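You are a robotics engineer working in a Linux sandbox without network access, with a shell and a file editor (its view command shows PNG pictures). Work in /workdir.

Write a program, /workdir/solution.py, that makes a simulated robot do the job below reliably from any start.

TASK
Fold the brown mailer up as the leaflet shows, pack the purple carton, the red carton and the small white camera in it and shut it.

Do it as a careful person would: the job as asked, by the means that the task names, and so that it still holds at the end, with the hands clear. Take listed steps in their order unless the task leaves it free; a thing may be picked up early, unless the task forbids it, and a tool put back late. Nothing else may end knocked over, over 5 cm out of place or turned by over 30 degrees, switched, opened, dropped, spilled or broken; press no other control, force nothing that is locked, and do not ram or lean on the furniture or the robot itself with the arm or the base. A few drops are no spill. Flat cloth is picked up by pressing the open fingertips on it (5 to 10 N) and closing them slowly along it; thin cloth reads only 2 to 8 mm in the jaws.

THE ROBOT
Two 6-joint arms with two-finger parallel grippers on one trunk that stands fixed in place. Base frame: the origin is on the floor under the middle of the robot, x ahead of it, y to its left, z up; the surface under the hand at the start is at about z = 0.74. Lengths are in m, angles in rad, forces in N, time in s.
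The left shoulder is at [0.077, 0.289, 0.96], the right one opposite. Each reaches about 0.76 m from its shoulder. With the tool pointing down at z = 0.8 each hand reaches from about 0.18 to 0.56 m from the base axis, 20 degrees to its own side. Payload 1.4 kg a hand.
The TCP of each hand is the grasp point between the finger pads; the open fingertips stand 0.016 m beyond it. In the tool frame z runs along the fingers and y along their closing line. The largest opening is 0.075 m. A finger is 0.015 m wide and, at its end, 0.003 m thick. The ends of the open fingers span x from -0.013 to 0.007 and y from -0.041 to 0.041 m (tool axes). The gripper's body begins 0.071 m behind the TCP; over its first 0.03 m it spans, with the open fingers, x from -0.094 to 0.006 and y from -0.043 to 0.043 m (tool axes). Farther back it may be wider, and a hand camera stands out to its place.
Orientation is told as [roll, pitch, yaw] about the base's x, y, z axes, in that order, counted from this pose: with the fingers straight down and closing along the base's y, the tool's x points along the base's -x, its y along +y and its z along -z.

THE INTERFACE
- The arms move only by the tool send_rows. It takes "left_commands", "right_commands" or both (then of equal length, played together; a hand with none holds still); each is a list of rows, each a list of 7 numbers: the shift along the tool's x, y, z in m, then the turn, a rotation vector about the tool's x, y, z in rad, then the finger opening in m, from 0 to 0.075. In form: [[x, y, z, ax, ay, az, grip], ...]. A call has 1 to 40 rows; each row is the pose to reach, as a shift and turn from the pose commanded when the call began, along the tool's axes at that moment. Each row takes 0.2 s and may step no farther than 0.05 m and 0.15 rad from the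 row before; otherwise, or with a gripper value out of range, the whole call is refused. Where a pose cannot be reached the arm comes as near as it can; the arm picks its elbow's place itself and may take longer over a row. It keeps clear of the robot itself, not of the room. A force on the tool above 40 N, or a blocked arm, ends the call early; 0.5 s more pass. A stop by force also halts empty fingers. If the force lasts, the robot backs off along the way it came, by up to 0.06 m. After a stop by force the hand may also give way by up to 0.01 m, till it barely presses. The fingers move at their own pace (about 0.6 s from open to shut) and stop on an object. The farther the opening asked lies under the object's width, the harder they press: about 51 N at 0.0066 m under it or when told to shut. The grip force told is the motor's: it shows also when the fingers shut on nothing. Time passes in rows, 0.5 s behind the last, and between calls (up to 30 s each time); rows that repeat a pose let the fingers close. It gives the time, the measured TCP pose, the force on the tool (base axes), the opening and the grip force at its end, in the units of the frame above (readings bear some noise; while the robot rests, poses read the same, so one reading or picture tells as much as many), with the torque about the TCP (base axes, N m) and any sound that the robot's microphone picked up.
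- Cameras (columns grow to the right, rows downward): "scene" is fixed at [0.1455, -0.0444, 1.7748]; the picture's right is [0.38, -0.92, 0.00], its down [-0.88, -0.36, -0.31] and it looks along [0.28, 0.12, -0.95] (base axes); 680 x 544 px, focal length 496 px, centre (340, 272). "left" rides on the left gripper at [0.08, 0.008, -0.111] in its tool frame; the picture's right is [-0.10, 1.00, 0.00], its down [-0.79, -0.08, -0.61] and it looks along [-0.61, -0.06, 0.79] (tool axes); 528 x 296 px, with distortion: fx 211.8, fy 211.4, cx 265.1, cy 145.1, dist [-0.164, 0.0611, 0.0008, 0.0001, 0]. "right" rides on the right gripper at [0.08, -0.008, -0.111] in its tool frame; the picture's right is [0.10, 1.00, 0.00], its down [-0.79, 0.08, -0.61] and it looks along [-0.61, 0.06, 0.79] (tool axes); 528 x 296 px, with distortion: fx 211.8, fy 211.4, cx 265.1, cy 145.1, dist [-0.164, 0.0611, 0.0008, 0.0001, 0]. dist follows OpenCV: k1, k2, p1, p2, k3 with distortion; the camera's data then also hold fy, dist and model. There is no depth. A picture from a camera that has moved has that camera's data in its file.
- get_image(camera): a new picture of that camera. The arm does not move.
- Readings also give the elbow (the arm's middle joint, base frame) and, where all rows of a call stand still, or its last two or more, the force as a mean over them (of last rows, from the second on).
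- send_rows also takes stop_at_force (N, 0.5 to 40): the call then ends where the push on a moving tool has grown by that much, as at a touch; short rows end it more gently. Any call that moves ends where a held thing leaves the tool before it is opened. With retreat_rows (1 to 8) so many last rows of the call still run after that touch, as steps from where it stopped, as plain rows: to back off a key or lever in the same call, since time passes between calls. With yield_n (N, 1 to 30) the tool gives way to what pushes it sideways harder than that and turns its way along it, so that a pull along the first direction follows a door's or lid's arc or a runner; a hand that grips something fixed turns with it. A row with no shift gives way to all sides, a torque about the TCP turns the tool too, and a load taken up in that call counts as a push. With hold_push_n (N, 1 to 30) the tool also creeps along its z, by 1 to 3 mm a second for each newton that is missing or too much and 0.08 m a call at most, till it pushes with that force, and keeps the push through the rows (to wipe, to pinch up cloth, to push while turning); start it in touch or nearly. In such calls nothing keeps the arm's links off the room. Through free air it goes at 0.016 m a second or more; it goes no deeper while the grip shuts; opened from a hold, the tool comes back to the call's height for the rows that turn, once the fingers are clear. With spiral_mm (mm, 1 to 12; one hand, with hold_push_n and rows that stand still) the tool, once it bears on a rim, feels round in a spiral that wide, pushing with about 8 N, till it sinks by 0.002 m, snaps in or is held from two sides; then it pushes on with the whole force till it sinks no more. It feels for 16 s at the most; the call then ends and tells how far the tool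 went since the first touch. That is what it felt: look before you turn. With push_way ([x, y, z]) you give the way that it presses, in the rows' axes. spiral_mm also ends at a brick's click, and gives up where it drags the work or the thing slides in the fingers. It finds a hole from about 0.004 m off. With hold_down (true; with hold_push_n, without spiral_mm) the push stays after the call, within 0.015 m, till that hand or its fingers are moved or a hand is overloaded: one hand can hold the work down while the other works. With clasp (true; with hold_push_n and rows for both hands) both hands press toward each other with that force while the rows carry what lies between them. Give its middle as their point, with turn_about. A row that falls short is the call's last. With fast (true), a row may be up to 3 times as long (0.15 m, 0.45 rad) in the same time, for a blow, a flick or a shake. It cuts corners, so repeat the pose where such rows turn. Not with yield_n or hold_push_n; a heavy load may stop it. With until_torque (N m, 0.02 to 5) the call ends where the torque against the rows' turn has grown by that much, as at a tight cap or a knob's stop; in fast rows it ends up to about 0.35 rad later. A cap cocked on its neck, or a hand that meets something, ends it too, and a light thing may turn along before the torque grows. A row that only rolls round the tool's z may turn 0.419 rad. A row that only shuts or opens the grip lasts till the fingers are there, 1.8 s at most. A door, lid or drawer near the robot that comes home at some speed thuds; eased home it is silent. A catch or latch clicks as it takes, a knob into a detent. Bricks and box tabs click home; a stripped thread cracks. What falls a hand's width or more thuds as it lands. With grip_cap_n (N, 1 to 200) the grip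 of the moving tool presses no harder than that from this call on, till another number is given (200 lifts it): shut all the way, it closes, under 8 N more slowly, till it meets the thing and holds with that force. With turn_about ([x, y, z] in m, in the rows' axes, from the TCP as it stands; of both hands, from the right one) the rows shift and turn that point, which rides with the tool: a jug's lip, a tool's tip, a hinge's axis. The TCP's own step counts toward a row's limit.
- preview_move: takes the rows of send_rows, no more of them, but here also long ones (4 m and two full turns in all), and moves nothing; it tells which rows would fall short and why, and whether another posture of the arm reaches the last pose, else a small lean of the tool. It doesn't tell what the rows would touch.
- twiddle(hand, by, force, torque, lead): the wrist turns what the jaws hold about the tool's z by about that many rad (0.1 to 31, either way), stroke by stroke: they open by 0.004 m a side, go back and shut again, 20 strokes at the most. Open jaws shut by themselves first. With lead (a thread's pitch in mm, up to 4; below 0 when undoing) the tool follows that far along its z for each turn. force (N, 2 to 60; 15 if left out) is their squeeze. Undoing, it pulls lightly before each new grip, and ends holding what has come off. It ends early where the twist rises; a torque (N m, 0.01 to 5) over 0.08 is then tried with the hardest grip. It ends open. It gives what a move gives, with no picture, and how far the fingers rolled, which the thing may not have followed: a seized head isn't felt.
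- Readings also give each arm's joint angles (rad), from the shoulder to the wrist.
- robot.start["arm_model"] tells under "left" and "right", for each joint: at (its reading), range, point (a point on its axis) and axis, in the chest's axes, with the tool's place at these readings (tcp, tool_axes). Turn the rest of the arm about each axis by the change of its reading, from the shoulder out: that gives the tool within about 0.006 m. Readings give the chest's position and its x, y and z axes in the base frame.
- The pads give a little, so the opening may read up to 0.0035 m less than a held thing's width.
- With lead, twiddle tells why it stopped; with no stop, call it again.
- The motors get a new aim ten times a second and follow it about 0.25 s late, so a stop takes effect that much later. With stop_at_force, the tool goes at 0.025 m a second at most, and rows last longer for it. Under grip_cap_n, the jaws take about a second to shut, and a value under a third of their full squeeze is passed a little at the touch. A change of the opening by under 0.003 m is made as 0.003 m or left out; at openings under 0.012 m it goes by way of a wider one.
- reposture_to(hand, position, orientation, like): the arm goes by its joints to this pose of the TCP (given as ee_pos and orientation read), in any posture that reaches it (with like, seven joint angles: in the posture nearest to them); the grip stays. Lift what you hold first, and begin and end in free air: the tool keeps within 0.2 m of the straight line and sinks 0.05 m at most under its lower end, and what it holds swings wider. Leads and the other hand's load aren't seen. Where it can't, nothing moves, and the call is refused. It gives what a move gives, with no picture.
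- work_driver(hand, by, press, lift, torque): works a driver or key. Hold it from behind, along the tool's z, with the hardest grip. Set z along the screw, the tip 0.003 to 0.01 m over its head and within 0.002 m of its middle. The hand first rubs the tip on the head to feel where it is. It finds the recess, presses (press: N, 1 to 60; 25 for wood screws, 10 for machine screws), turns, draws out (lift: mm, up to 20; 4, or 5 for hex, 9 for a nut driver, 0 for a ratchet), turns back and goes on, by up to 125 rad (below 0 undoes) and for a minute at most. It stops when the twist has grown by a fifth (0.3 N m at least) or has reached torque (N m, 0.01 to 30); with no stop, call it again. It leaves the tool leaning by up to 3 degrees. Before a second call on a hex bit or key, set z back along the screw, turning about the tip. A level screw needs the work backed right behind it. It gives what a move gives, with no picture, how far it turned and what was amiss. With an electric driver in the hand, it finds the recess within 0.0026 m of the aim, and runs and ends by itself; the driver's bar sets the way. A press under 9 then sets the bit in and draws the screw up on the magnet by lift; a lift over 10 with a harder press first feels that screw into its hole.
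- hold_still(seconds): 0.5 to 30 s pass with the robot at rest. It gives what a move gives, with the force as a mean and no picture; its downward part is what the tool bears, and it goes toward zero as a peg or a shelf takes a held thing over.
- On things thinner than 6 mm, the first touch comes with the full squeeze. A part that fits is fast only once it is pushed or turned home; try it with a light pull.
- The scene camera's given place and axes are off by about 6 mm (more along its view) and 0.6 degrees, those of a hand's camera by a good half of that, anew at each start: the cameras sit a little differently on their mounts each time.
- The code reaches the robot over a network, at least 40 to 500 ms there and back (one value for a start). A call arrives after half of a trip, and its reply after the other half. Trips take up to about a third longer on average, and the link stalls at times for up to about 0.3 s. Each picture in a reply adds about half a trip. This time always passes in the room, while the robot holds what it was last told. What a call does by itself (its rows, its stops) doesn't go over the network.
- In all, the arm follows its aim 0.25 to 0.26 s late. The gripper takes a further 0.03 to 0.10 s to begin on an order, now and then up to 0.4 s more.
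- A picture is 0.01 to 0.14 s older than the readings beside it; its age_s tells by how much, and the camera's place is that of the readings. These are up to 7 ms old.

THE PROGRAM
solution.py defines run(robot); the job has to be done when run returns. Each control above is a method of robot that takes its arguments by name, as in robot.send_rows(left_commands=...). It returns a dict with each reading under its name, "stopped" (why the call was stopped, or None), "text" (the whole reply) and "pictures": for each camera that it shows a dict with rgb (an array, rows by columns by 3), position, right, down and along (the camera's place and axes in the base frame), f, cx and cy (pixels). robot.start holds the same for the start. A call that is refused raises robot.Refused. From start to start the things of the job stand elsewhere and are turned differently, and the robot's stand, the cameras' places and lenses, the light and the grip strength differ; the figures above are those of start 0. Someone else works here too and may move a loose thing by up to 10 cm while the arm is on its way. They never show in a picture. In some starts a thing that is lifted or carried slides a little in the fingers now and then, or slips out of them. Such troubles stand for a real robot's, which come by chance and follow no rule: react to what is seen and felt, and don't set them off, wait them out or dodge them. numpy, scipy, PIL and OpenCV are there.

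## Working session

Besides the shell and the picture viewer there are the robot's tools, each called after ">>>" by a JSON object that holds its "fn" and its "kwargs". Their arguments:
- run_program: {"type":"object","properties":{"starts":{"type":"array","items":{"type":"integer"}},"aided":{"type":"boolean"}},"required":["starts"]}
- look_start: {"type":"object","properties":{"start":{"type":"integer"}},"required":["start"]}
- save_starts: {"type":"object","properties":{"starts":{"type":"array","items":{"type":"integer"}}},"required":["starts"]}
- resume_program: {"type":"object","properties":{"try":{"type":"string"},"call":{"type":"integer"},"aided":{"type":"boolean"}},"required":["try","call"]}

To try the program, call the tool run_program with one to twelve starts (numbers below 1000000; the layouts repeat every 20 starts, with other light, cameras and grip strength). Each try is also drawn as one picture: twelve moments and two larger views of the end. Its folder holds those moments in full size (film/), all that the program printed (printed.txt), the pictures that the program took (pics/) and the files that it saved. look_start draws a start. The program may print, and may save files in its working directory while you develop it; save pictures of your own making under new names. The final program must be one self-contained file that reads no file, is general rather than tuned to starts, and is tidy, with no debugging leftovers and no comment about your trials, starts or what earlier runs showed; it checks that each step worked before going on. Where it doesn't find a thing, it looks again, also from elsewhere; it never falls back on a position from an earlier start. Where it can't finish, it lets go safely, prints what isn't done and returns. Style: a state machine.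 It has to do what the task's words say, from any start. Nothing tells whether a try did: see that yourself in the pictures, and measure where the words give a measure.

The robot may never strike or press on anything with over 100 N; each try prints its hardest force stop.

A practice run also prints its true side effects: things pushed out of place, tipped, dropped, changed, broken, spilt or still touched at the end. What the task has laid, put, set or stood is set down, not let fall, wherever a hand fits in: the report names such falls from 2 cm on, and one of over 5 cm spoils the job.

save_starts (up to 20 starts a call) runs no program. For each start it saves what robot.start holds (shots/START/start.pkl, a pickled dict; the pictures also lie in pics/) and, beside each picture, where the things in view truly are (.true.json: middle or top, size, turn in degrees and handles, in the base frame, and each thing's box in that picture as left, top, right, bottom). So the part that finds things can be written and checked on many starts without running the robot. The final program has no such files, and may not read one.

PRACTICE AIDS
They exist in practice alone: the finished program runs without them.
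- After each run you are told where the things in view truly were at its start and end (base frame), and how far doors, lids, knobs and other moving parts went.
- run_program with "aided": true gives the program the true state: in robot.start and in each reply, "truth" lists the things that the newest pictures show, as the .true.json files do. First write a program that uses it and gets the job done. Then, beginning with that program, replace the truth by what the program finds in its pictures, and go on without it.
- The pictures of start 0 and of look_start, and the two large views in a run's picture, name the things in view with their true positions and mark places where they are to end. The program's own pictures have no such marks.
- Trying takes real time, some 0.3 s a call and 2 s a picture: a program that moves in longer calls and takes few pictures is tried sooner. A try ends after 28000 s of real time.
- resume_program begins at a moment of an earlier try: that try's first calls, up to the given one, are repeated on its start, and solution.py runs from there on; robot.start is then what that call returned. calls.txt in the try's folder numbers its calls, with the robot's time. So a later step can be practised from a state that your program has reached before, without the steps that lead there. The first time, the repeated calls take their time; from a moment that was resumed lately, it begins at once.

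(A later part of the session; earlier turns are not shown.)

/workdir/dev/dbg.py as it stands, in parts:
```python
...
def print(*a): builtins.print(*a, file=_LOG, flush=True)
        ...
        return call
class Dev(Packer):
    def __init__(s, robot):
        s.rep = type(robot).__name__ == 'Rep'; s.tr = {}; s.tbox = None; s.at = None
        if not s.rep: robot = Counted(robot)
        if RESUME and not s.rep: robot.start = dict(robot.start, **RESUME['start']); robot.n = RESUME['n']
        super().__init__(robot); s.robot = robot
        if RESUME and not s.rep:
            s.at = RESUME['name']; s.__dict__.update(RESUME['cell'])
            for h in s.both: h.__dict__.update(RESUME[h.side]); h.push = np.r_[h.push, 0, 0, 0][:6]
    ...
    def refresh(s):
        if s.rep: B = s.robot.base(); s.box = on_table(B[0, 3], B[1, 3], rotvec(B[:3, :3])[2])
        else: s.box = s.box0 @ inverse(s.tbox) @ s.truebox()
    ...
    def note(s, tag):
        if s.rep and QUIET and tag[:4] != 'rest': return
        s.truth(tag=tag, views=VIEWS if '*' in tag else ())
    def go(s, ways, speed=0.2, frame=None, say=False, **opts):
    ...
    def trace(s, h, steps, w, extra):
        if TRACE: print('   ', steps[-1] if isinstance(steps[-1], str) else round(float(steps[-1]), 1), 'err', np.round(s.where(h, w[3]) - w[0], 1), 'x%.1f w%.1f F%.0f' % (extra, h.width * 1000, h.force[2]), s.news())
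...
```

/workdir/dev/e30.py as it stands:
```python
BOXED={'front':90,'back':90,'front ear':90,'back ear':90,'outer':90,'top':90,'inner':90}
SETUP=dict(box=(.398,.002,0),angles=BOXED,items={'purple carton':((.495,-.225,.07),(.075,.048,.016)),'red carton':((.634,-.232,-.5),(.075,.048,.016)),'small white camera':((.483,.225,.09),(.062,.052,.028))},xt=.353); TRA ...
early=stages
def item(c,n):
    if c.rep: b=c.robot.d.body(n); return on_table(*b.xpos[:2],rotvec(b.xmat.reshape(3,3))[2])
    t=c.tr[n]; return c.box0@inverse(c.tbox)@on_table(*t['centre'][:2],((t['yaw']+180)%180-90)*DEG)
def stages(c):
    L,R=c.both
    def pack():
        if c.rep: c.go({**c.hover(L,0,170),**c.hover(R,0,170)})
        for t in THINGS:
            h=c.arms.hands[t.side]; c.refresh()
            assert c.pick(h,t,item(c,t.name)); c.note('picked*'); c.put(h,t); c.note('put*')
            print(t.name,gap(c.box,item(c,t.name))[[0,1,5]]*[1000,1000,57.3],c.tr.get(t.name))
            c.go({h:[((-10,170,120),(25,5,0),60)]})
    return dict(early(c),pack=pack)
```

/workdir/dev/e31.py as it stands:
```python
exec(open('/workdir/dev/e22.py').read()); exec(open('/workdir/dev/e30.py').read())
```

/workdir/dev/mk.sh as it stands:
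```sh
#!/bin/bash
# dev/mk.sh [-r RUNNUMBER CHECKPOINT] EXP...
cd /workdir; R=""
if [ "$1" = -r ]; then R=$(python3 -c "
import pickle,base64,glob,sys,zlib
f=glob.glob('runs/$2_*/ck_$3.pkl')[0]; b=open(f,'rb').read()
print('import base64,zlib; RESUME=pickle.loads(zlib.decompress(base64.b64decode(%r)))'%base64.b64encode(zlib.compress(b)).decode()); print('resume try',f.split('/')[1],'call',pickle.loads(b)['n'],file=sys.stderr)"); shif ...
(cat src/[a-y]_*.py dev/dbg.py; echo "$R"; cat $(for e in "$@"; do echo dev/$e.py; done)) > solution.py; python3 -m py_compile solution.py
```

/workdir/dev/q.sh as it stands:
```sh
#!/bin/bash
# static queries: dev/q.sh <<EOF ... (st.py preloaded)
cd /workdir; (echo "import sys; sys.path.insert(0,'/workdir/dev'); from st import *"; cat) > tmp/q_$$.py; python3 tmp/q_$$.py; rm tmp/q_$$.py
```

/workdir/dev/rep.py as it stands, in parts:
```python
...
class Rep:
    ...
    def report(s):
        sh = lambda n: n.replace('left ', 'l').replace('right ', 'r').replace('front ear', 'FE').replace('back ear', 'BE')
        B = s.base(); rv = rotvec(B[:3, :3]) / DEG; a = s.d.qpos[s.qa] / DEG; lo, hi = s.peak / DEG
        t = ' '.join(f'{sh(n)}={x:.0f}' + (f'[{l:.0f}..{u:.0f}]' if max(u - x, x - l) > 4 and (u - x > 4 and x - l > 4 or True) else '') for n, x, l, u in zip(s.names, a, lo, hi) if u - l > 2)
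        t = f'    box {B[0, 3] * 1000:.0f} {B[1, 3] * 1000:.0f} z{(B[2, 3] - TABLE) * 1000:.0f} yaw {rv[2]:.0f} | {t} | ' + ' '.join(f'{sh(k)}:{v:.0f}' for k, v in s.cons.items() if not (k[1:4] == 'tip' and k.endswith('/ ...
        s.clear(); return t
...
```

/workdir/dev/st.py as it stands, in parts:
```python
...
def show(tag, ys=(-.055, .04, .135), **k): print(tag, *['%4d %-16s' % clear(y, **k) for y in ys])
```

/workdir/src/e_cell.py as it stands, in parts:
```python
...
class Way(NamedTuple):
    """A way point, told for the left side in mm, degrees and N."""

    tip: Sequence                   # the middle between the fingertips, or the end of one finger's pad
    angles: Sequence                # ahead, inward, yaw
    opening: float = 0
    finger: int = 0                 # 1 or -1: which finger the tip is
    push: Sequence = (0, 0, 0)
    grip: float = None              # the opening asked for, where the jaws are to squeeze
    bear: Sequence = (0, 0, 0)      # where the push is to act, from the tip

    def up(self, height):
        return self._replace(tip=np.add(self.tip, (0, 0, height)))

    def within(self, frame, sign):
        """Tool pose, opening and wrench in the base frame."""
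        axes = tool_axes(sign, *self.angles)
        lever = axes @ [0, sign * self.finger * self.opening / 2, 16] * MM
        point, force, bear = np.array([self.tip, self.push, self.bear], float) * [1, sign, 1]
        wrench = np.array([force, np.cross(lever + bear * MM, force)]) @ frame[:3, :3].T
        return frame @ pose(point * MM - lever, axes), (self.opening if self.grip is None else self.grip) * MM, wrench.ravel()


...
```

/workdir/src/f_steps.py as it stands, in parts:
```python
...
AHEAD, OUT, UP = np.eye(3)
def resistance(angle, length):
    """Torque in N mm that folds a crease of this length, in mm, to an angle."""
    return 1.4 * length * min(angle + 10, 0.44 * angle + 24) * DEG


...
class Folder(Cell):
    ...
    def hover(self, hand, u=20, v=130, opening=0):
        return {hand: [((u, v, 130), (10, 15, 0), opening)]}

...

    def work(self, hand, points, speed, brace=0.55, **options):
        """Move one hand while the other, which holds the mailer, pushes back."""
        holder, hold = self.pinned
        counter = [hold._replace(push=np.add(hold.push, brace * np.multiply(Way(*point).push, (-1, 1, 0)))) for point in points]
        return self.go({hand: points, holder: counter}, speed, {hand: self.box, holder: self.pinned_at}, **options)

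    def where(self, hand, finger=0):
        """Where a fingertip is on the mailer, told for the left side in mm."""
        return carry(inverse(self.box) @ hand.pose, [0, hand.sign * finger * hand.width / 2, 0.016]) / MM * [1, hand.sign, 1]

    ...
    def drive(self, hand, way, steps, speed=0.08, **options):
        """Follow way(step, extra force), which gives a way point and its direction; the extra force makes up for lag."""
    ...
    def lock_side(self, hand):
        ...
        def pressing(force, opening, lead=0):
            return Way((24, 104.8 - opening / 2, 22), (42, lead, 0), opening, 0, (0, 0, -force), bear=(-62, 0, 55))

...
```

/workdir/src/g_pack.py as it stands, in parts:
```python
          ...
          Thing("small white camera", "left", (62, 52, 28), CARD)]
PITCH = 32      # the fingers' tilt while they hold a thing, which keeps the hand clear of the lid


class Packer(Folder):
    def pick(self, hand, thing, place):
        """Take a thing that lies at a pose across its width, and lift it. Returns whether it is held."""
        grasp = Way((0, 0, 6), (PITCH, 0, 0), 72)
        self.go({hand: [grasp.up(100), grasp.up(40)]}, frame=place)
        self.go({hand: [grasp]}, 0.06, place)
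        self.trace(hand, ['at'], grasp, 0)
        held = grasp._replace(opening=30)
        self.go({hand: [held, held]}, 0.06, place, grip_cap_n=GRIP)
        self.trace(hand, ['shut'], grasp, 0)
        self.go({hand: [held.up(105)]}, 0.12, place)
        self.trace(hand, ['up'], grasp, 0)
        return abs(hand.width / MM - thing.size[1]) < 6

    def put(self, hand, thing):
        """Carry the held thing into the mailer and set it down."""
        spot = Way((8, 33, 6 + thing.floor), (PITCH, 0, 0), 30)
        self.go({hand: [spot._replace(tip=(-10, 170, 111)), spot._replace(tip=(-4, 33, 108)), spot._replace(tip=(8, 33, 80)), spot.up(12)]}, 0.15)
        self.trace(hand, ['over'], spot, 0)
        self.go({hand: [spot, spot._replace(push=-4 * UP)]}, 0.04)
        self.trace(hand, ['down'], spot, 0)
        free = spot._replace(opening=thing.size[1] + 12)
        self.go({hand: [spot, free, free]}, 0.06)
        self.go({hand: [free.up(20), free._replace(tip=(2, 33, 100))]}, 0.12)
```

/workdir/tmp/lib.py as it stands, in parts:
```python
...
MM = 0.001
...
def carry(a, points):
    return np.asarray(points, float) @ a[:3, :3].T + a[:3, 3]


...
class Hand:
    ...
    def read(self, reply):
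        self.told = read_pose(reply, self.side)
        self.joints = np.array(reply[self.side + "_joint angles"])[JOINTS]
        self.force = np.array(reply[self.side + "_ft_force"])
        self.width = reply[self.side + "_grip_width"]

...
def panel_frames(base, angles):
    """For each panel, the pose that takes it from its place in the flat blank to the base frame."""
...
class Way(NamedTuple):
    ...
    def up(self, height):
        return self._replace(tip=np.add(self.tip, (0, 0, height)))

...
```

View /workdir/tmp/a.png

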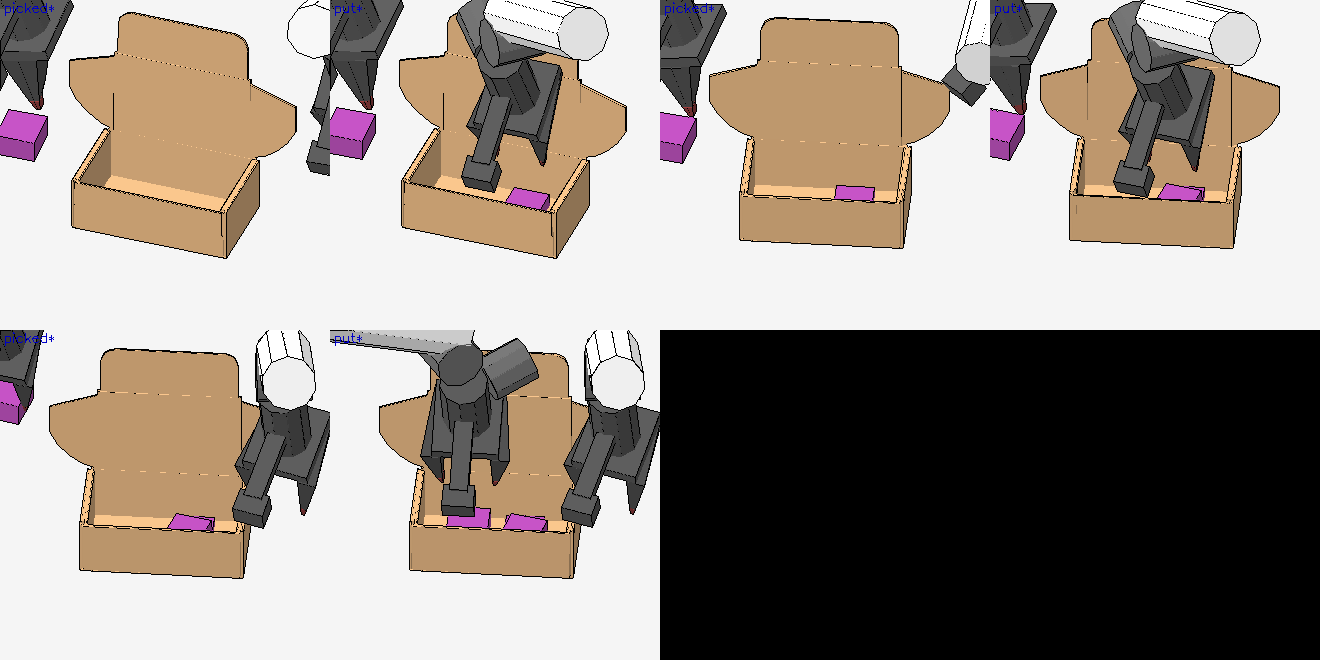

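```bash
cd /workdir; python3 - <<'E'
import re
p='src/e_cell.py'; s=open(p).read()
s=s.replace('''    bear: Sequence = (0, 0, 0)      # where the push is to act, from the tip
''','''    twist: Sequence = (0, 0, 0)     # torque about the tip, in N mm
''').replace('''        point, force, bear = np.array([self.tip, self.push, self.bear], float) * [1, sign, 1]
        wrench = np.array([force, np.cross(lever + bear * MM, force)]) @ frame[:3, :3].T
''','''        point, force, twist = np.array([self.tip, self.push, self.twist], float) * [1, sign, 1]
        wrench = np.array([force, np.cross(lever, force) + sign * twist * MM]) @ frame[:3, :3].T
''')
open(p,'w').write(s)
p='src/f_steps.py'; s=open(p).read()
s=s.replace("(0, 0, -force), bear=(-62, 0, 55))","(0, 0, -force), twist=(0, -62 * force, 0))")
open(p,'w').write(s)
import numpy as np
print(np.cross((-62,0,55),(0,0,-1)))
E
cat > src/h_lid.py <<'E'


# ---------------------------------------------------------------- the lid

def face(name, point, **angles):
    """A point on a panel's outer face in mm, and the direction that folds the panel further."""
    frame = panel_frames(np.eye(4), {key.replace("_", " "): angle for key, angle in {"back": 90, **angles}.items()})[name]
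    return carry(frame, np.array([*point, 0]) * MM) / MM, frame[:3, 2]


class Closer(Packer):
    def hold_wall(self, hand):
        """Pinch a side wall near the front and press the mailer to the table by it."""
        across = Way((-22, 100, 52), (45, 0, 0), 34)
        self.go({hand: [across._replace(tip=(-45, 100, 105)), across._replace(tip=(-28, 100, 84))]})
        self.go({hand: [across]}, 0.08)
        pinch = across._replace(opening=10, grip=0)
        self.go({hand: [pinch, pinch]}, grip_cap_n=200)
        self.hold(hand, pinch._replace(push=-15 * UP))

    def leave_wall(self, hand):
        here = Way(self.where(hand), (45, 0, 0), 30)
        self.go({hand: [here._replace(opening=10, grip=0)]}, 0.1)
        self.go({hand: [here, here._replace(tip=(-32, 100, 90)), here._replace(tip=(-50, 125, 110))]}, 0.12)

    def fold_wing(self, hand, last=170):
        """Fold a wing flat against the lid with a fingertip, so that it springs back to about a right angle."""

        def way(angle, extra=0.0):
            lean = np.interp(angle, (0, 20, 90, 140), (0, 7, 4, -8))
            point, onward = face("left wing", (132.5 + 54, 92 + 46), lid=lean, left_wing=angle)
            tilt = [np.interp(angle, (0, 90, 130, 170), values) for values in ((0, 20, 45, 52), (50, 45, 25, 15))]
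            force = resistance(max(angle, 0), 111) / 46 * (angle > 0) + extra
            return Way(point - 5 * onward, (*tilt, 0), push=force * onward), onward

        behind = way(-15)[0]
        self.go({hand: [behind._replace(tip=(0, 200, 130), angles=(15, 30, 0)), behind._replace(tip=(80, 195, 140)), behind]})
        self.drive(hand, way, np.linspace(10, last, 12), rigid=True)
        self.work(hand, [way(last, 3)[0]], 0.08, rigid=True, rest=10)
        self.note("over*")
        back = [way(angle)[0]._replace(push=(0, 0, 0)) for angle in (150, 125, 100, 75)]
        self.work(hand, back + [back[-1]._replace(tip=(-10, 170, 135), angles=(25, 20, 0))], 0.14)
E
python3 - <<'E'
p='/workdir/src/f_steps.py'; s=open(p).read()
old=s[s.index("    def work(self"):s.index("    def where(self")]
new='''    def work(self, hand, points, speed, brace=0.55, rigid=False, **options):
        """Move one hand while the other, which holds the mailer, pushes back; with a rigid grip it also turns back."""
        holder, hold = self.pinned
        counter = []
        for point in (Way(*point) for point in points):
            push = brace * np.multiply(point.push, (-1, 1, 0))
            twist = rigid * np.cross(np.multiply(point.tip, (1, -1, 1)) - hold.tip, push) * UP
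            counter.append(hold._replace(push=hold.push + push, twist=hold.twist + twist))
        return self.go({hand: points, holder: counter}, speed, {hand: self.box, holder: self.pinned_at}, **options)

'''
open(p,'w').write(s.replace(old,new))
E
sed -i 's/class Dev(Packer)/class Dev(Closer)/' dev/dbg.py
python3 - <<'E'
p='/workdir/dev/e30.py'; s=open(p).read()
s=s.replace("STOP='pack'; FROM='pack'","STOP='wing2'; FROM='wing1'")
s=s.replace("    def pack():\n        if c.rep: c.go({**c.hover(L,0,170),**c.hover(R,0,170)})\n","""    def wing(h,o):
        if c.rep and FROM=='wing1' and h is L: c.go({**c.hover(L,0,170),**c.hover(R,0,170)})
        c.refresh(); c.hold_wall(o); c.note('held'); c.refresh(); c.fold_wing(h); c.note('rest*'); c.leave_wall(o); c.note('left')
    def pack():
        if c.rep and FROM=='pack': c.go({**c.hover(L,0,170),**c.hover(R,0,170)})
""").replace("pack=pack)","wing1=lambda:wing(L,R),wing2=lambda:wing(R,L),pack=pack)")
open(p,'w').write(s)
p='/workdir/dev/rep.py'; s=open(p).read()
s=s.replace("""if not (k[1:4] == 'tip' and k.endswith('/base') and v < 30))""","""if not (k[1:4] == 'tip' and k.endswith('/base') and v < 30) and (k[0] in 'LR' or v > 2.5))""").replace(""" + (f' LATCHED {s.latched}' if s.latched else '')""","")
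open(p,'w').write(s)
E
timeout 550 python3 dev/rep.py e31 0.002 | cut -c1-200
```

```text
[  0 -62   0]
== 0.002
-- wing1
held     box 397 4 z-0 yaw 1 |  | Rtip+/router:50 Rfin+/router:34 Rtip-/rinner:17 Rfin-/rinner:18 rBE/rtop:3 !Rcam~shelf=0 !Rbrk~shelf=0
    24.5 err [ 2.5 -0.2 -0.1] x0.3 w0.0 F-0     box 394 5 z-0 yaw 2 | back=92 lid=8[-0..8] lwing=10[-0..10] | rBE/rtop:3 Rtip+/router:52 Rfin+/router:28 Rtip-/rinner:17 Rfin-/rinner:19 rFE/rtop:3 Ltip
    53.6 err [7.7 1.7 1.2] x1.2 w-0.1 F-1     box 393 4 z1 yaw 2 | lid=11 lwing=29[10..29] | Ltip-/lwing:5 Rtip+/router:33 Rfin+/router:27 Rtip-/rinner:15 Rfin-/rinner:19 rBE/router:3 !Rcam~shelf=0 !R
    82.7 err [ 5.3 -3.2  5.2] x0.9 w-0.1 F-0     box 394 3 z2 yaw 1 | lid=7[7..11] lwing=76[29..76] | Ltip-/lwing:6 rBE/router:5 Rtip+/router:55 Rfin+/router:31 Rtip-/rinner:15 Rfin-/rinner:18 !Rcam~s
    111.8 err [12.4 -8.  16.5] x-0.6 w-0.2 F0     box 397 1 z3 yaw -0 | back=89 lid=-2[-2..7] lwing=111[76..111] | base/rBE:3 rFE/router:3 rFE/rinner:4 Ltip-/lwing:7 rBE/router:5 rBE/rinner:4 Rtip+/ro
    140.9 err [12.6 -1.9 14.5] x-2.0 w-0.1 F3     box 397 0 z3 yaw -1 | lid=-9[-9..-2] lwing=136[111..136] | Ltip-/lwing:4 rBE/rtop:5 Rtip+/router:14 Rfin+/router:21 Rtip-/rinner:12 Rfin-/rinner:22 !R
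    170.0 err [11.7  4.6 11.5] x-2.0 w-0.1 F3     box 397 0 z1 yaw -1 | lid=-14[-14..-9] lwing=158[136..158] | Ltip-/lwing:4 lBE/ltop:4 rBE/rtop:6 Rtip+/router:15 Rfin+/router:21 Rtip-/rinner:11 Rfin-
over*     box 396 0 z3 yaw -0 | lid=-18[-18..-14] | Ltip-/lwing:4 lBE/ltop:8 rBE/rtop:15 Rtip+/router:14 Rfin+/router:24 Rtip-/rinner:11 Rfin-/rinner:26 !Rcam~shelf=0 !Rbrk~shelf=0
rest*     box 389 0 z0 yaw 1 | lid=0[-18..0] lwing=88[88..160] | rFE/rinner:4 Ltip-/lwing:4 lBE/ltop:8 rBE/rtop:15 rBE/rinner:5 Rtip+/router:55 Rfin+/router:24 Rtip-/rinner:15 Rfin-/rinner:26 !Rcam~sh
left     box 384 2 z-0 yaw 2 |  | rFE/rinner:4 rBE/rinner:5 Rtip+/router:53 Rfin+/router:20 Rtip-/rinner:14 Rfin-/rinner:17 Rfin-/front:0 !Rcam~shelf=0 !Rbrk~shelf=0
-- wing2
held     box 383 0 z-0 yaw 1 |  | Ltip+/louter:11 Lfin+/louter:13 Ltip-/linner:17 Lfin-/linner:17 !Lcam~shelf=0 !Lbrk~shelf=0
    24.5 err [5.2 1.  1.2] x0.8 w-0.0 F0     box 380 -1 z-0 yaw -0 | back=92 lid=2 rwing=12[-0..12] | Ltip+/louter:12 Lfin+/louter:22 Ltip-/linner:17 Lfin-/linner:18 Rfin-/rwing:1 Rtip-/rwing:3 Rtip+/
    53.6 err [ 1.3 -2.1  3. ] x0.7 w-0.1 F-0     box 380 -1 z1 yaw -0 | rwing=50[12..50] | Lfin-/lwing:5 Rtip-/rwing:4 Ltip+/louter:13 Lfin+/louter:21 Ltip-/linner:10 Lfin-/linner:13 !Lcam~shelf=0 !Lb
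    82.7 err [ 2.8 -3.5  5. ] x0.2 w-0.1 F-0     box 381 -0 z3 yaw 1 | lid=4 rwing=80[50..80] | Lfin-/lwing:4 Rtip-/rwing:4 Ltip+/louter:9 Lfin+/louter:15 Ltip-/linner:11 Lfin-/linner:12 !Lcam~shelf=0
    111.8 err [10.9 -0.7  8.2] x-0.5 w-0.2 F-1     box 384 1 z4 yaw 2 | lid=-1[-1..4] rwing=105[80..105] | Rtip-/rwing:5 lBE/louter:3 Ltip+/louter:15 Lfin+/louter:21 Ltip-/linner:16 Lfin-/linner:19 !L
    140.9 err [12.   6.3  7.5] x-1.2 w-0.2 F3     box 385 4 z4 yaw 3 | lid=-8[-8..-1] rwing=123[105..123] | lFE/linner:3 Rtip-/rwing:6 lBE/louter:3 lBE/linner:3 Ltip+/louter:14 Lfin+/louter:23 Ltip-/l
    170.0 err [9.6 9.1 6.1] x-2.0 w-0.1 F3     box 386 7 z2 yaw 3 | lid=-16[-16..-8] rwing=144[123..144] | Rtip-/rwing:6 lBE/ltop:9 rBE/rtop:5 Ltip+/louter:15 Lfin+/louter:23 Ltip-/linner:14 Lfin-/lin
over*     box 384 7 z3 yaw 3 | lid=-20[-20..-15] rwing=148 | Rtip-/rwing:5 lBE/ltop:16 rBE/rtop:8 Ltip+/louter:14 Lfin+/louter:25 Ltip-/linner:13 Lfin-/linner:26 !Lcam~shelf=0 !Lbrk~shelf=0
rest*     box 382 9 z-0 yaw 2 | lid=1[-20..1] rwing=81[81..149] | Rtip-/rwing:5 lBE/ltop:16 rBE/rtop:8 Ltip+/louter:15 Lfin+/louter:25 Ltip-/linner:13 Lfin-/linner:23 !Lcam~shelf=0 !Lbrk~shelf=0
left     box 378 8 z-0 yaw 1 |  | Lfin-/front:10 lFE/ltop:5 Ltip+/louter:10 Lfin+/louter:14 Ltip-/linner:8 Lfin-/linner:14 rFE/rtop:4 !Lcam~shelf=0 !Lbrk~shelf=0
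```

View /workdir/tmp/a.png

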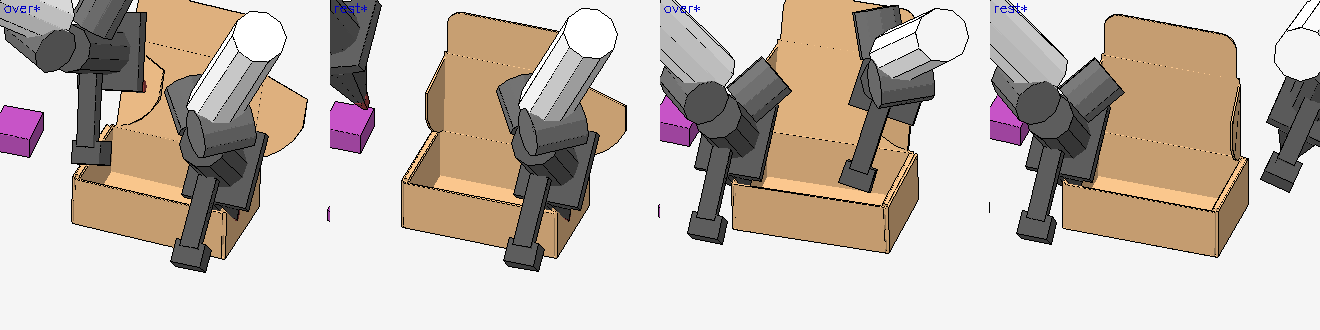

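```bash
cd /workdir; python3 - <<'E'
p='/workdir/src/h_lid.py'; s=open(p).read()
s=s.replace("Way((-22, 100, 52), (45, 0, 0), 34)","Way((-8, 100, 54), (52, 0, 0), 34)").replace("[across._replace(tip=(-45, 100, 105)), across._replace(tip=(-28, 100, 84))]","[across._replace(tip=(-20, 110, 125), angles=(35, 0, 0)), across._replace(tip=(-12, 100, 86))]")
s=s.replace("push=-15 * UP))","push=-10 * UP))").replace("here = Way(self.where(hand), (45, 0, 0), 30)","here = Way(self.where(hand), (52, 0, 0), 30)").replace("here._replace(tip=(-32, 100, 90)), here._replace(tip=(-50, 125, 110))]","here._replace(tip=(-14, 100, 90)), here._replace(tip=(-20, 150, 115), angles=(35, 10, 0))]")
s=s.replace("(132.5 + 54, 92 + 46)","(132.5 + 42, 92 + 43)").replace("/ 46 *","/ 43 *").replace("(0, 7, 4, -8)","(0, 6, 0, -8)")
open(p,'w').write(s)
E
timeout 550 python3 dev/rep.py e31 0.002,x=.385 0.12,x=.385 | sed 's/[LR]\(tip\|fin\)[+-]\/[lr]\(outer\|inner\):[0-9]*//g; s/[lr][FB]E\/[a-z]*:[0-9]*//g; s/  */ /g' | cut -c1-200
```

```text
== 0.002,x=.385
-- wing1
held box 385 2 z-0 yaw 0 | | !Rcam~shelf=0 !Rbrk~shelf=0
 24.5 err [ 2.4 0.4 -0.5] x0.3 w-0.0 F-1 box 382 2 z-0 yaw 1 | back=92 lid=6[-0..6] lwing=10[-0..10] | Lfin-/lwing:1 Ltip-/lwing:3 Ltip+/lwing:0 Lfin+/lwing:0 !Rcam~shelf=0 !Rbrk~shelf=0
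 53.6 err [ 5. 2.3 -1. ] x1.1 w-0.2 F-1 box 382 1 z1 yaw 1 | lid=8 lwing=32[10..32] | Ltip-/lwing:5 !Rcam~shelf=0 !Rbrk~shelf=4
 82.7 err [ 3.9 -1.3 1.2] x0.9 w-0.2 F-2 box 383 0 z2 yaw 1 | lid=4[4..8] lwing=74[32..74] | Ltip-/lwing:5 !Rcam~shelf=0 !Rbrk~shelf=0
 111.8 err [11.2 -4.8 11.7] x-0.3 w-0.2 F-1 box 385 0 z3 yaw -0 | back=89 lid=-3[-3..4] lwing=110[74..110] | Ltip-/lwing:7 !Rcam~shelf=0 !Rbrk~shelf=0
 140.9 err [11.8 -7. 15.7] x-1.8 w-0.1 F3 box 384 -2 z1 yaw -0 | lid=-10[-10..-3] lwing=144[110..144] | Ltip-/lwing:8 !Rcam~shelf=0 !Rbrk~shelf=0
 170.0 err [11.8 -1. 13.8] x-2.0 w-0.0 F4 box 384 -2 z-0 yaw -0 | lid=-13 lwing=167[144..167] | Ltip-/lwing:4 !Rcam~shelf=0 !Rbrk~shelf=0
over* box 383 -2 z1 yaw 0 | lid=-15 lwing=170 | Ltip-/lwing:4 Ltip+/lwing:2 !Rcam~shelf=0 !Rbrk~shelf=0
rest* box 383 -2 z-0 yaw 0 | lid=-1[-15..-1] lwing=95[95..170] | Ltip+/lwing:2 Ltip-/lwing:4 !Rcam~shelf=0 !Rbrk~shelf=0
left box 382 -2 z-0 yaw 0 | | !Rcam~shelf=0 !Rbrk~shelf=7
-- wing2
held box 382 -3 z-0 yaw 0 | | !Lcam~shelf=0 !Lbrk~shelf=0
 24.5 err [4.3 1.4 0.1] x0.7 w-0.1 F-0 box 380 -4 z-0 yaw -1 | back=92 lid=2 rwing=11[-0..11] | Rfin-/rwing:1 Rtip-/rwing:3 Rtip+/rwing:0 Rfin+/rwing:0 Lfin-/lwing:1 !Lcam~shelf=0 !Lbrk~shelf=0
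 53.6 err [ 1.4 -1. 2.1] x0.7 w-0.1 F-0 box 380 -3 z1 yaw -1 | rwing=46[11..46] | Lfin-/lwing:3 Rtip-/rwing:5 !Lcam~shelf=0 !Lbrk~shelf=2
 82.7 err [ 3. -2.6 3.4] x0.4 w-0.2 F-1 box 381 -3 z3 yaw -1 | rwing=79[46..79] | Lfin-/lwing:3 Rtip-/rwing:4 !Lcam~shelf=0 !Lbrk~shelf=0
 111.8 err [9.7 0. 6.1] x-0.2 w-0.3 F-2 box 384 -2 z4 yaw 1 | lid=-1 rwing=104[79..104] | Rtip-/rwing:6 Lfin-/lwing:1 !Lcam~shelf=0 !Lbrk~shelf=0
 140.9 err [12.6 7.1 7.3] x-0.8 w-0.3 F3 box 385 0 z4 yaw 1 | lid=-8[-8..-1] rwing=123[104..123] | Rtip-/rwing:6 !Lcam~shelf=0 !Lbrk~shelf=0
 170.0 err [9.5 9.7 5.1] x-1.8 w-0.1 F3 box 386 3 z2 yaw 2 | lid=-14[-14..-8] rwing=148[123..148] | Rtip-/rwing:6 !Lcam~shelf=0 !Lbrk~shelf=0
over* box 385 1 z5 yaw 2 | lid=-18 rwing=153[148..153] | Rtip-/rwing:6 !Lcam~shelf=0 !Lbrk~shelf=0
rest* box 382 4 z-0 yaw 0 | lid=0[-18..0] rwing=85[85..154] | Rtip-/rwing:6 !Lcam~shelf=0 !Lbrk~shelf=0
left box 380 3 z-0 yaw -0 | | !Lcam~shelf=0 !Lbrk~shelf=4
== 0.12,x=.385
-- wing1
held box 384 122 z-0 yaw 1 | | bottles/purple carton:2745 purple carton/shirts:1267 !Rcam~shelf=3 !Rbrk~shelf=3
TROUBLE the left hand cannot reach [0.46 0.33 0.89] []
```

```bash
cd /workdir; dev/q.sh <<'E'
A={'front':90,'back':90,'front ear':90,'back ear':90,'outer':90,'top':90,'inner':90}
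ys=(-.135,-.055,.055,.135)
for x in (.385,.41):
  for tip,ang in [((80,195,130),(0,50,0)),((80,195,130),(15,45,0)),((80,195,130),(25,40,0)),((78,135,114),(10,50,0)),((78,135,114),(20,45,0)),((78,135,114),(20,35,0)),((15,98,114),(25,40,0)),((45,48,114),(52,15,0))]:
    show(f'{x} {tip} {ang}'.ljust(36),ys,L=(tip,ang),x=x)
  for a,p in ((52,0),(52,5),(45,5),(45,10)):
    show(f'hold {x} {a} {p}'.ljust(36),ys,L=((-8 if a>50 else -16,100,54),(a,0,0),10,0,(0,0,-p)),x=x)
E
```

```text
0.385 (80, 195, 130) (0, 50, 0)        58 lfore~leaflet      54 lfore~leaflet      32 l j4              -35 l j4            
0.385 (80, 195, 130) (15, 45, 0)       59 lfin-~teal         59 lfin-~teal         59 lfin-~teal         59 lfin-~teal      
0.385 (80, 195, 130) (25, 40, 0)       53 lcam~teal          53 lcam~teal          53 lcam~teal          53 lcam~teal       
0.385 (78, 135, 114) (10, 50, 0)       53 lcyl~teal          53 lcyl~teal          53 lcyl~teal          53 lcyl~teal       
0.385 (78, 135, 114) (20, 45, 0)       62 lcyl~teal          62 lcyl~teal          62 lcyl~teal          62 lcyl~teal       
0.385 (78, 135, 114) (20, 35, 0)       74 lcyl~leaflet       74 lcyl~leaflet       74 lcyl~leaflet       74 lcyl~leaflet    
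0.385 (15, 98, 114) (25, 40, 0)        67 lcam~shelf         67 lcam~shelf         67 lcam~shelf         67 lcam~shelf      
0.385 (45, 48, 114) (52, 15, 0)        68 lcam~shelf         68 lcam~shelf         68 lcam~shelf         68 lcam~shelf      
hold 0.385 52 0                        16 lcam~shelf         16 lcam~shelf         16 lcam~shelf         16 lcam~shelf      
hold 0.385 52 5                        16 lcam~shelf         16 lcam~shelf         16 lcam~shelf         16 lcam~shelf      
hold 0.385 45 5                        11 lcam~shelf         11 lcam~shelf         11 lcam~shelf         11 lcam~shelf      
hold 0.385 45 10                       11 lcam~shelf         11 lcam~shelf         11 lcam~shelf         11 lcam~shelf      
0.41 (80, 195, 130) (0, 50, 0)         52 lfore~leaflet      54 lfore~leaflet      12 l j4              -99 left no IK      
0.41 (80, 195, 130) (15, 45, 0)        65 lrail~teal         65 lrail~teal         58 lj4~leaflet        65 lrail~teal      
0.41 (80, 195, 130) (25, 40, 0)        53 lcam~teal          53 lcam~teal          53 lcam~teal          53 lcam~teal       
0.41 (78, 135, 114) (10, 50, 0)        63 lcam~teal          63 lcam~teal          54 lfore~leaflet      63 lcam~teal       
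0.41 (78, 135, 114) (20, 45, 0)        62 lcyl~teal          62 lcyl~teal          62 lcyl~teal          62 lcyl~teal       
0.41 (78, 135, 114) (20, 35, 0)        77 lfin+~tray         77 lfin+~tray         77 lfin+~tray         77 lfin+~tray      
0.41 (15, 98, 114) (25, 40, 0)         70 lcyl~teal          70 lcyl~teal          70 lcyl~teal          70 lcyl~teal       
0.41 (45, 48, 114) (52, 15, 0)         92 lcam~table         92 lcam~table         92 lcam~table         92 lcam~table      
hold 0.41 52 0                         39 lcam~table         39 lcam~table         39 lcam~table         39 lcam~table      
hold 0.41 52 5                         39 lcam~table         39 lcam~table         39 lcam~table         39 lcam~table      
hold 0.41 45 5                         36 lcam~shelf         36 lcam~shelf         36 lcam~shelf         36 lcam~shelf      
hold 0.41 45 10                        36 lcam~shelf         36 lcam~shelf         36 lcam~shelf         36 lcam~shelf      
```

```bash
cd /workdir; sed -i 's/push=-10 \* UP))/push=-5 * UP))/; s/((0, 20, 45, 52), (50, 45, 25, 15))/((15, 22, 45, 52), (45, 42, 25, 15))/' src/h_lid.py; timeout 550 python3 dev/rep.py e31 0.002,x=.398 0.12,x=.398,items=None | sed 's/[LR]\(tip\|fin\)[+-]\/[lr]\(outer\|inner\):[0-9]*//g; s/[lr][FB]E\/[a-z]*:[0-9]*//g; s/  */ /g' | grep -v '^ [0-9]' | cut -c1-200; dev/mk.sh -r 056 lock2 e22 e30
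```

```text
== 0.002,x=.398
-- wing1
held box 398 2 z-0 yaw 0 | | 
over* box 397 0 z1 yaw 0 | lid=-15 lwing=170 | Ltip-/lwing:4 Ltip+/lwing:2 !Rcam~shelf=0 !Rbrk~shelf=1
rest* box 397 -0 z-0 yaw 0 | lid=-1[-15..-1] lwing=95[95..170] | Ltip+/lwing:3 Ltip-/lwing:3 !Rcam~shelf=0 !Rbrk~shelf=9
left box 396 -0 z-0 yaw 0 | | 
-- wing2
held box 396 -0 z-0 yaw 0 | | !Lcam~shelf=12
over* box 400 1 z5 yaw 2 | lid=-16 rwing=155 | Rtip-/rwing:5 !Lcam~shelf=0 !Lbrk~shelf=0
rest* box 397 5 z-0 yaw 1 | lid=0[-16..0] rwing=85[85..155] | Rtip-/rwing:5 !Lcam~shelf=0 !Lbrk~shelf=7
left box 396 4 z-0 yaw 0 | | 
== 0.12,x=.398,items=None
-- wing1
held box 397 122 z0 yaw 1 | | 
over* box 398 118 z1 yaw 0 | lid=-16[-16..-12] lwing=166[160..166] | Ltip-/lwing:5 !Rcam~shelf=0 !Rbrk~shelf=4
rest* box 398 118 z-0 yaw 0 | lid=-1[-16..-1] lwing=92[92..166] | Ltip-/lwing:4 !Rcam~shelf=4
left box 397 119 z-0 yaw 1 | | 
-- wing2
held box 397 118 z-0 yaw 1 | | !Lcam~shelf=5
over* box 399 122 z3 yaw 3 | lid=-17 rwing=153 | Rtip-/rwing:6 !Lcam~shelf=0 !Lbrk~shelf=0
rest* box 397 125 z-0 yaw 2 | lid=0[-17..0] rwing=84[84..154] | Rtip-/rwing:6 !Lcam~shelf=0 !Lbrk~shelf=0
left box 395 124 z-0 yaw 1 | | resume try 056_start11 call 306
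```

>>> {"fn": "resume_program", "kwargs": {"try": "056_start11", "call": 306, "aided": true}}

```text
start 11: the program ran to its end; ended at 452 s after 56 calls; force stops 0; side effects: none; picture: runs/057_start11/film.png
truly, at the start (base frame, m): brown mailer middle [0.369, 0.002, 0.741], turned -92.0 degrees; purple carton middle [0.495, -0.225, 0.748], turned -86.0 degrees; brown mailer inside top [0.373, 0.002, 0.743], turned -92.0 degrees; red carton middle [0.634, -0.232, 0.748], turned -119.0 degrees; small white camera middle [0.483, 0.225, 0.754], turned -85.0 degrees; brown mailer right wall top middle [0.363, -0.176, 0.741], turned to 0.0 degrees (shut 90.0, open 0.0); brown mailer right inner wall middle [0.362, -0.214, 0.741], turned to 0.0 degrees (shut 90.0, open 0.0); brown mailer left front ear middle [0.277, 0.133, 0.741], turned to -0.0 degrees (shut 90.0, open 0.0); brown mailer right outer wall middle [0.364, -0.137, 0.741], turned to 0.0 degrees (shut 90.0, open 0.0); brown mailer left outer wall middle [0.373, 0.141, 0.741], turned to 0.0 degrees (shut 90.0, open 0.0); brown mailer left wall top middle [0.375, 0.18, 0.741], turned to 0.0 degrees (shut 90.0, open 0.0); brown mailer left inner wall middle [0.376, 0.218, 0.741], turned to 0.0 degrees (shut 90.0, open 0.0); brown mailer right front ear middle [0.269, -0.122, 0.741], turned to -0.0 degrees (shut 90.0, open 0.0); brown mailer right back ear middle [0.46, -0.129, 0.741], turned to 0.0 degrees (shut 90.0, open 0.0); brown mailer front wall middle [0.272, 0.005, 0.741], turned to 0.0 degrees (shut 90.0, open 0.0); travel bottle middle [0.495, -0.32, 0.782], turned -115.0 degrees
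truly, at the end (base frame, m): brown mailer middle [0.397, 0.004, 0.741], turned -90.0 degrees; purple carton middle [0.495, -0.225, 0.748], turned -86.0 degrees; brown mailer inside top [0.401, 0.004, 0.743], turned -90.0 degrees; red carton middle [0.634, -0.232, 0.748], turned -119.0 degrees; small white camera middle [0.486, 0.224, 0.754], turned -88.0 degrees; brown mailer left wall top middle [0.397, 0.105, 0.813], turned to 89.1 degrees (shut 90.0, open 0.0); brown mailer left lid wing middle [0.44, 0.092, 0.875], turned to 99.3 degrees (shut 90.0, open 0.0); brown mailer left front ear middle [0.363, 0.104, 0.775], turned to 89.8 degrees (shut 90.0, open 0.0); brown mailer left outer wall middle [0.397, 0.108, 0.777], turned to 89.6 degrees (shut 90.0, open 0.0); brown mailer right lid wing middle [0.439, -0.083, 0.875], turned to 99.2 degrees (shut 90.0, open 0.0); brown mailer right wall top middle [0.397, -0.096, 0.813], turned to 87.7 degrees (shut 90.0, open 0.0); brown mailer left inner wall middle [0.397, 0.101, 0.778], turned to 90.3 degrees (shut 90.0, open 0.0); brown mailer left back ear middle [0.431, 0.104, 0.776], turned to 89.8 degrees (shut 90.0, open 0.0); brown mailer right outer wall middle [0.397, -0.099, 0.777], turned to 89.6 degrees (shut 90.0, open 0.0); brown mailer right inner wall middle [0.397, -0.092, 0.778], turned to 91.7 degrees (shut 90.0, open 0.0); brown mailer front wall middle [0.336, 0.005, 0.777], turned to 90.6 degrees (shut 90.0, open 0.0)
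truly, parts that move: brown mailer right wall top turns from 90 (shut) to 0 (open) degrees: 0 at the start, 0 to 90.8 on the way, 87.7 at the end; brown mailer right inner wall turns from 90 (shut) to 0 (open) degrees: 0 at the start, 0 to 112.1 on the way, 91.7 at the end; brown mailer left front ear turns from 90 (shut) to 0 (open) degrees: -0 at the start, -0 to 91.6 on the way, 89.8 at the end; brown mailer right outer wall turns from 90 (shut) to 0 (open) degrees: 0 at the start, 0 to 90.3 on the way, 89.6 at the end; brown mailer left outer wall turns from 90 (shut) to 0 (open) degrees: 0 at the start, 0 to 90.4 on the way, 89.6 at the end; brown mailer left wall top turns from 90 (shut) to 0 (open) degrees: 0 at the start, -0.1 to 98.8 on the way, 89.1 at the end; brown mailer left inner wall turns from 90 (shut) to 0 (open) degrees: 0 at the start, 0 to 108.1 on the way, 90.3 at the end; brown mailer right front ear turns from 90 (shut) to 0 (open) degrees: -0 at the start, -0 to 90 on the way, 89.6 at the end
```

```bash
cd /workdir; cut -c1-190 $(ls -d runs/* | tail -1)/out.txt
```

```text
-- wing1
held    box [0.398, 0.002, 0.741] -90.0 0 rinner wall=92
    24.5 err [-2.  -0.3 -7.3] x-0.4 w0.0 F1 rinner=92 lW=18 box=0.395,0.003,-88.0
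    53.6 err [-2.9 -0.9 -6.9] x-0.8 w0.0 F-2 lW=48
    82.7 err [-2.9 -3.1 -5.4] x-1.3 w0.0 F-0 lW=82
    111.8 err [-1.6 -2.9 -4.5] x-1.6 w0.0 F-2 lW=118 lid=-2
    140.9 err [  6.8 -10.7   7.7] x-2.0 w0.0 F1 lW=162 lid=-4 box=0.395,0.003,-89.0
    170.0 err [ 6.  -3.5  4.1] x-2.0 w0.0 F1 lW=172 lid=-8 back=86 box=0.396,0.003,-89.0
over*    box [0.396, 0.003, 0.741] -89.0 0 lid=-16 back wall=84
rest*    box [0.397, 0.003, 0.741] -89.0 0 llid wing=99 back wall=89
left    box [0.398, 0.003, 0.741] -90.0 0 rwall top=88
CK wing1 335 t=425
-- wing2
held    box [0.397, 0.005, 0.742] -90.0 0 linner wall=90
    24.5 err [-3.  -1.2 -2.3] x-0.5 w0.0 F-0 linner=90 top=88 rW=25 lW=99 back=91 box=0.395,0.004,-91.0
    53.6 err [-1.3 -1.1 -1.5] x-0.8 w0.0 F-1 rW=51 box=0.395,0.004,-92.0
    82.7 err [-1.6 -4.3  1. ] x-1.4 w0.0 F-0 rW=85 lid=-1
    111.8 err [ 0.  -4.6  4.5] x-2.0 w0.0 F-1 rW=119 lid=-5
    140.9 err [ 5.2 -7.9  7.8] x-2.0 w0.0 F0 rW=154 lid=-7 box=0.396,0.004,-91.0
    170.0 err [10.  -2.5 10.5] x-2.0 w0.0 F0 rW=172 lid=-11 back=87
over*    box [0.396, 0.004, 0.741] -91.0 0 lid=-17 back wall=86
rest*    box [0.396, 0.004, 0.741] -91.0 0 rlid wing=99 back wall=89
left    box [0.397, 0.004, 0.741] -90.0 0 lwall top=89
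CK wing2 362 t=451
```

```bash
cd /workdir
python3 - <<'E'
p='/workdir/src/h_lid.py'; s=open(p).read()
s=s.replace("[way(last, 3)[0]]","[way(last, -0.5)[0]]")
open(p,'w').write(s)
p='/workdir/src/g_pack.py'; s=open(p).read()
s=s[:s.index("class Packer")]+'''class Packer(Folder):
    BESIDE = Way((-30, 185, 118), (PITCH, 0, 0), 72)

    def pick(self, hand, thing, place):
        """Take a thing that lies at a pose across its width, and lift it. Returns whether it is held."""
        grasp = Way((0, 0, 2 + thing.size[2] / 4), (PITCH, 0, 0), 72)
        self.go({hand: [grasp.up(105), grasp.up(40)]}, frame=place)
        self.go({hand: [grasp]}, 0.06, place)
        self.trace(hand, ['at'], grasp, 0)
        held = grasp._replace(opening=30)
        self.go({hand: [held]}, 0.06, place, grip_cap_n=SOFT, rest=2)
        self.trace(hand, ['shut'], grasp, 0)
        self.go({hand: [held.up(108)]}, 0.12, place, tries=1)
        self.trace(hand, ['up'], grasp, 0)
        return abs(hand.width / MM - thing.size[1]) < 6

    def put(self, hand, thing):
        """Carry the held thing in between the wings and set it down."""
        spot = Way((7, 35, 2 + thing.size[2] / 4 + thing.floor), (PITCH, 0, 0), 30)
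        route = [(-50, 175, 114), (-50, 14, 112), (2, 16, 102), (7, 22, 66), (7, 35, 52)]
        self.go({hand: [spot._replace(tip=tip) for tip in route]}, 0.15, tries=1)
        self.trace(hand, ['over'], spot, 0)
        self.go({hand: [spot, spot._replace(push=-3 * UP)]}, 0.04)
        self.trace(hand, ['down'], spot, 0)
        free = spot._replace(opening=thing.size[1] + 9)
        self.go({hand: [spot, free, free]}, 0.06)
        self.go({hand: [free._replace(tip=tip) for tip in route[::-1]]}, 0.15)
'''
s=s.replace("PITCH = 32 ","SOFT = 9        # N of grip for the things\nPITCH = 32 ")
open(p,'w').write(s)
p='/workdir/dev/e30.py'; s=open(p).read()
s=s.replace("STOP='wing2'; FROM='wing1'","STOP='pack'; FROM='pack'").replace("'inner':90}","'inner':90,'wing':99}")
s=s.replace("h=c.arms.hands[t.side]; c.refresh()","h=c.arms.hands[t.side]; c.go({h:[c.BESIDE]}); c.note('look'); c.refresh()").replace("            c.go({h:[((-10,170,120),(25,5,0),60)]})\n","")
s=s.replace("c.go({**c.hover(L,0,170),**c.hover(R,0,170)})\n        for","c.go({**c.hover(L,-20,190),**c.hover(R,-20,190)})\n        for")
open(p,'w').write(s)
E
timeout 550 python3 dev/rep.py e31 0.002,x=.398 | sed 's/[LR]\(tip\|fin\)[+-]\/[a-z ]*\(carton\|camera\):[0-9]*//g; s/[lr][FB]E\/[a-z]*:[0-9]*//g; s/  */ /g' | cut -c1-200; dev/mk.sh -r 057 wing2 e22 e30
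```

```text
== 0.002,x=.398
-- pack
look box 398 2 z-0 yaw -0 | | 
 at err [ 97.4 226.1 0.1] x0.0 w72.0 F4 box 398 2 z-0 yaw -0 | | !Rfin+~bottles=4
 shut err [ 97.4 225.9 -0.2] x0.0 w47.9 F4 box 398 2 z-0 yaw -0 | | 
 up err [ 95.5 226.3 105.6] x0.0 w47.9 F-4 box 398 2 z-0 yaw -0 | | 
picked* box 398 2 z-0 yaw -0 | | 
 over err [-1.4 0.7 41.6] x0.0 w47.9 F3 box 397 2 z-0 yaw -0 | | 
 down err [-2.5 1.7 -0.5] x0.0 w47.9 F8 box 397 2 z-0 yaw 0 | | base/purple carton:5 
put* box 397 2 z-0 yaw 0 | | base/purple carton:3 
purple carton [ 5.378 -36.5648 0.2313] None
look box 397 2 z-0 yaw 0 | | 
 at err [241.3 231.4 -0.4] x0.0 w72.0 F3 box 397 2 z-0 yaw 0 | | 
 shut err [241.6 231.5 -0.4] x0.0 w47.9 F3 box 397 2 z-0 yaw 0 | | 
 up err [240.4 231.7 105.8] x0.0 w47.9 F-7 box 397 2 z-0 yaw 0 | | 
picked* box 397 2 z-0 yaw 0 | | 
 over err [-1.4 0.7 25.6] x0.0 w47.9 F3 box 397 3 z-0 yaw 0 | | 
 down err [-2.6 1.4 -0.9] x0.0 w48.0 F7 box 396 3 z-0 yaw 1 | | purple carton/red carton:3 base/purple carton:4
put* box 396 3 z-0 yaw 1 | | purple carton/red carton:4 base/purple carton:4 
red carton [ 5.2124 -36.522 0.5741] None
look box 396 3 z-0 yaw 1 | | 
 at err [108.2 242.5 0.8] x0.0 w72.0 F4 box 396 3 z-0 yaw 1 | | Lfin+/tray:1 !Ltip+~tray=9 !Lfin+~tray=0
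 shut err [108.2 242.7 0.6] x0.0 w52.0 F4 box 395 3 z-0 yaw 1 | | !Lfin+~tray=5
 up err [105.4 243.1 105.7] x0.0 w52.0 F-4 box 395 3 z-0 yaw 1 | | !Lfin+~tray=4 !Ltip+~tray=8
picked* box 395 3 z-0 yaw 1 | | 
 over err [-1.4 0.7 38.6] x0.0 w52.0 F3 box 395 3 z-0 yaw 1 | | 
 down err [-2.2 1.4 0.3] x0.0 w52.0 F8 box 395 3 z-0 yaw 1 | | base/small white camera:5
put* box 394 3 z-0 yaw 1 | | base/small white camera:5 Lfin+/lwing:1
small white camera [ 5.4988 36.3713 -0.0677] Noneresume try 057_start11 call 362
```

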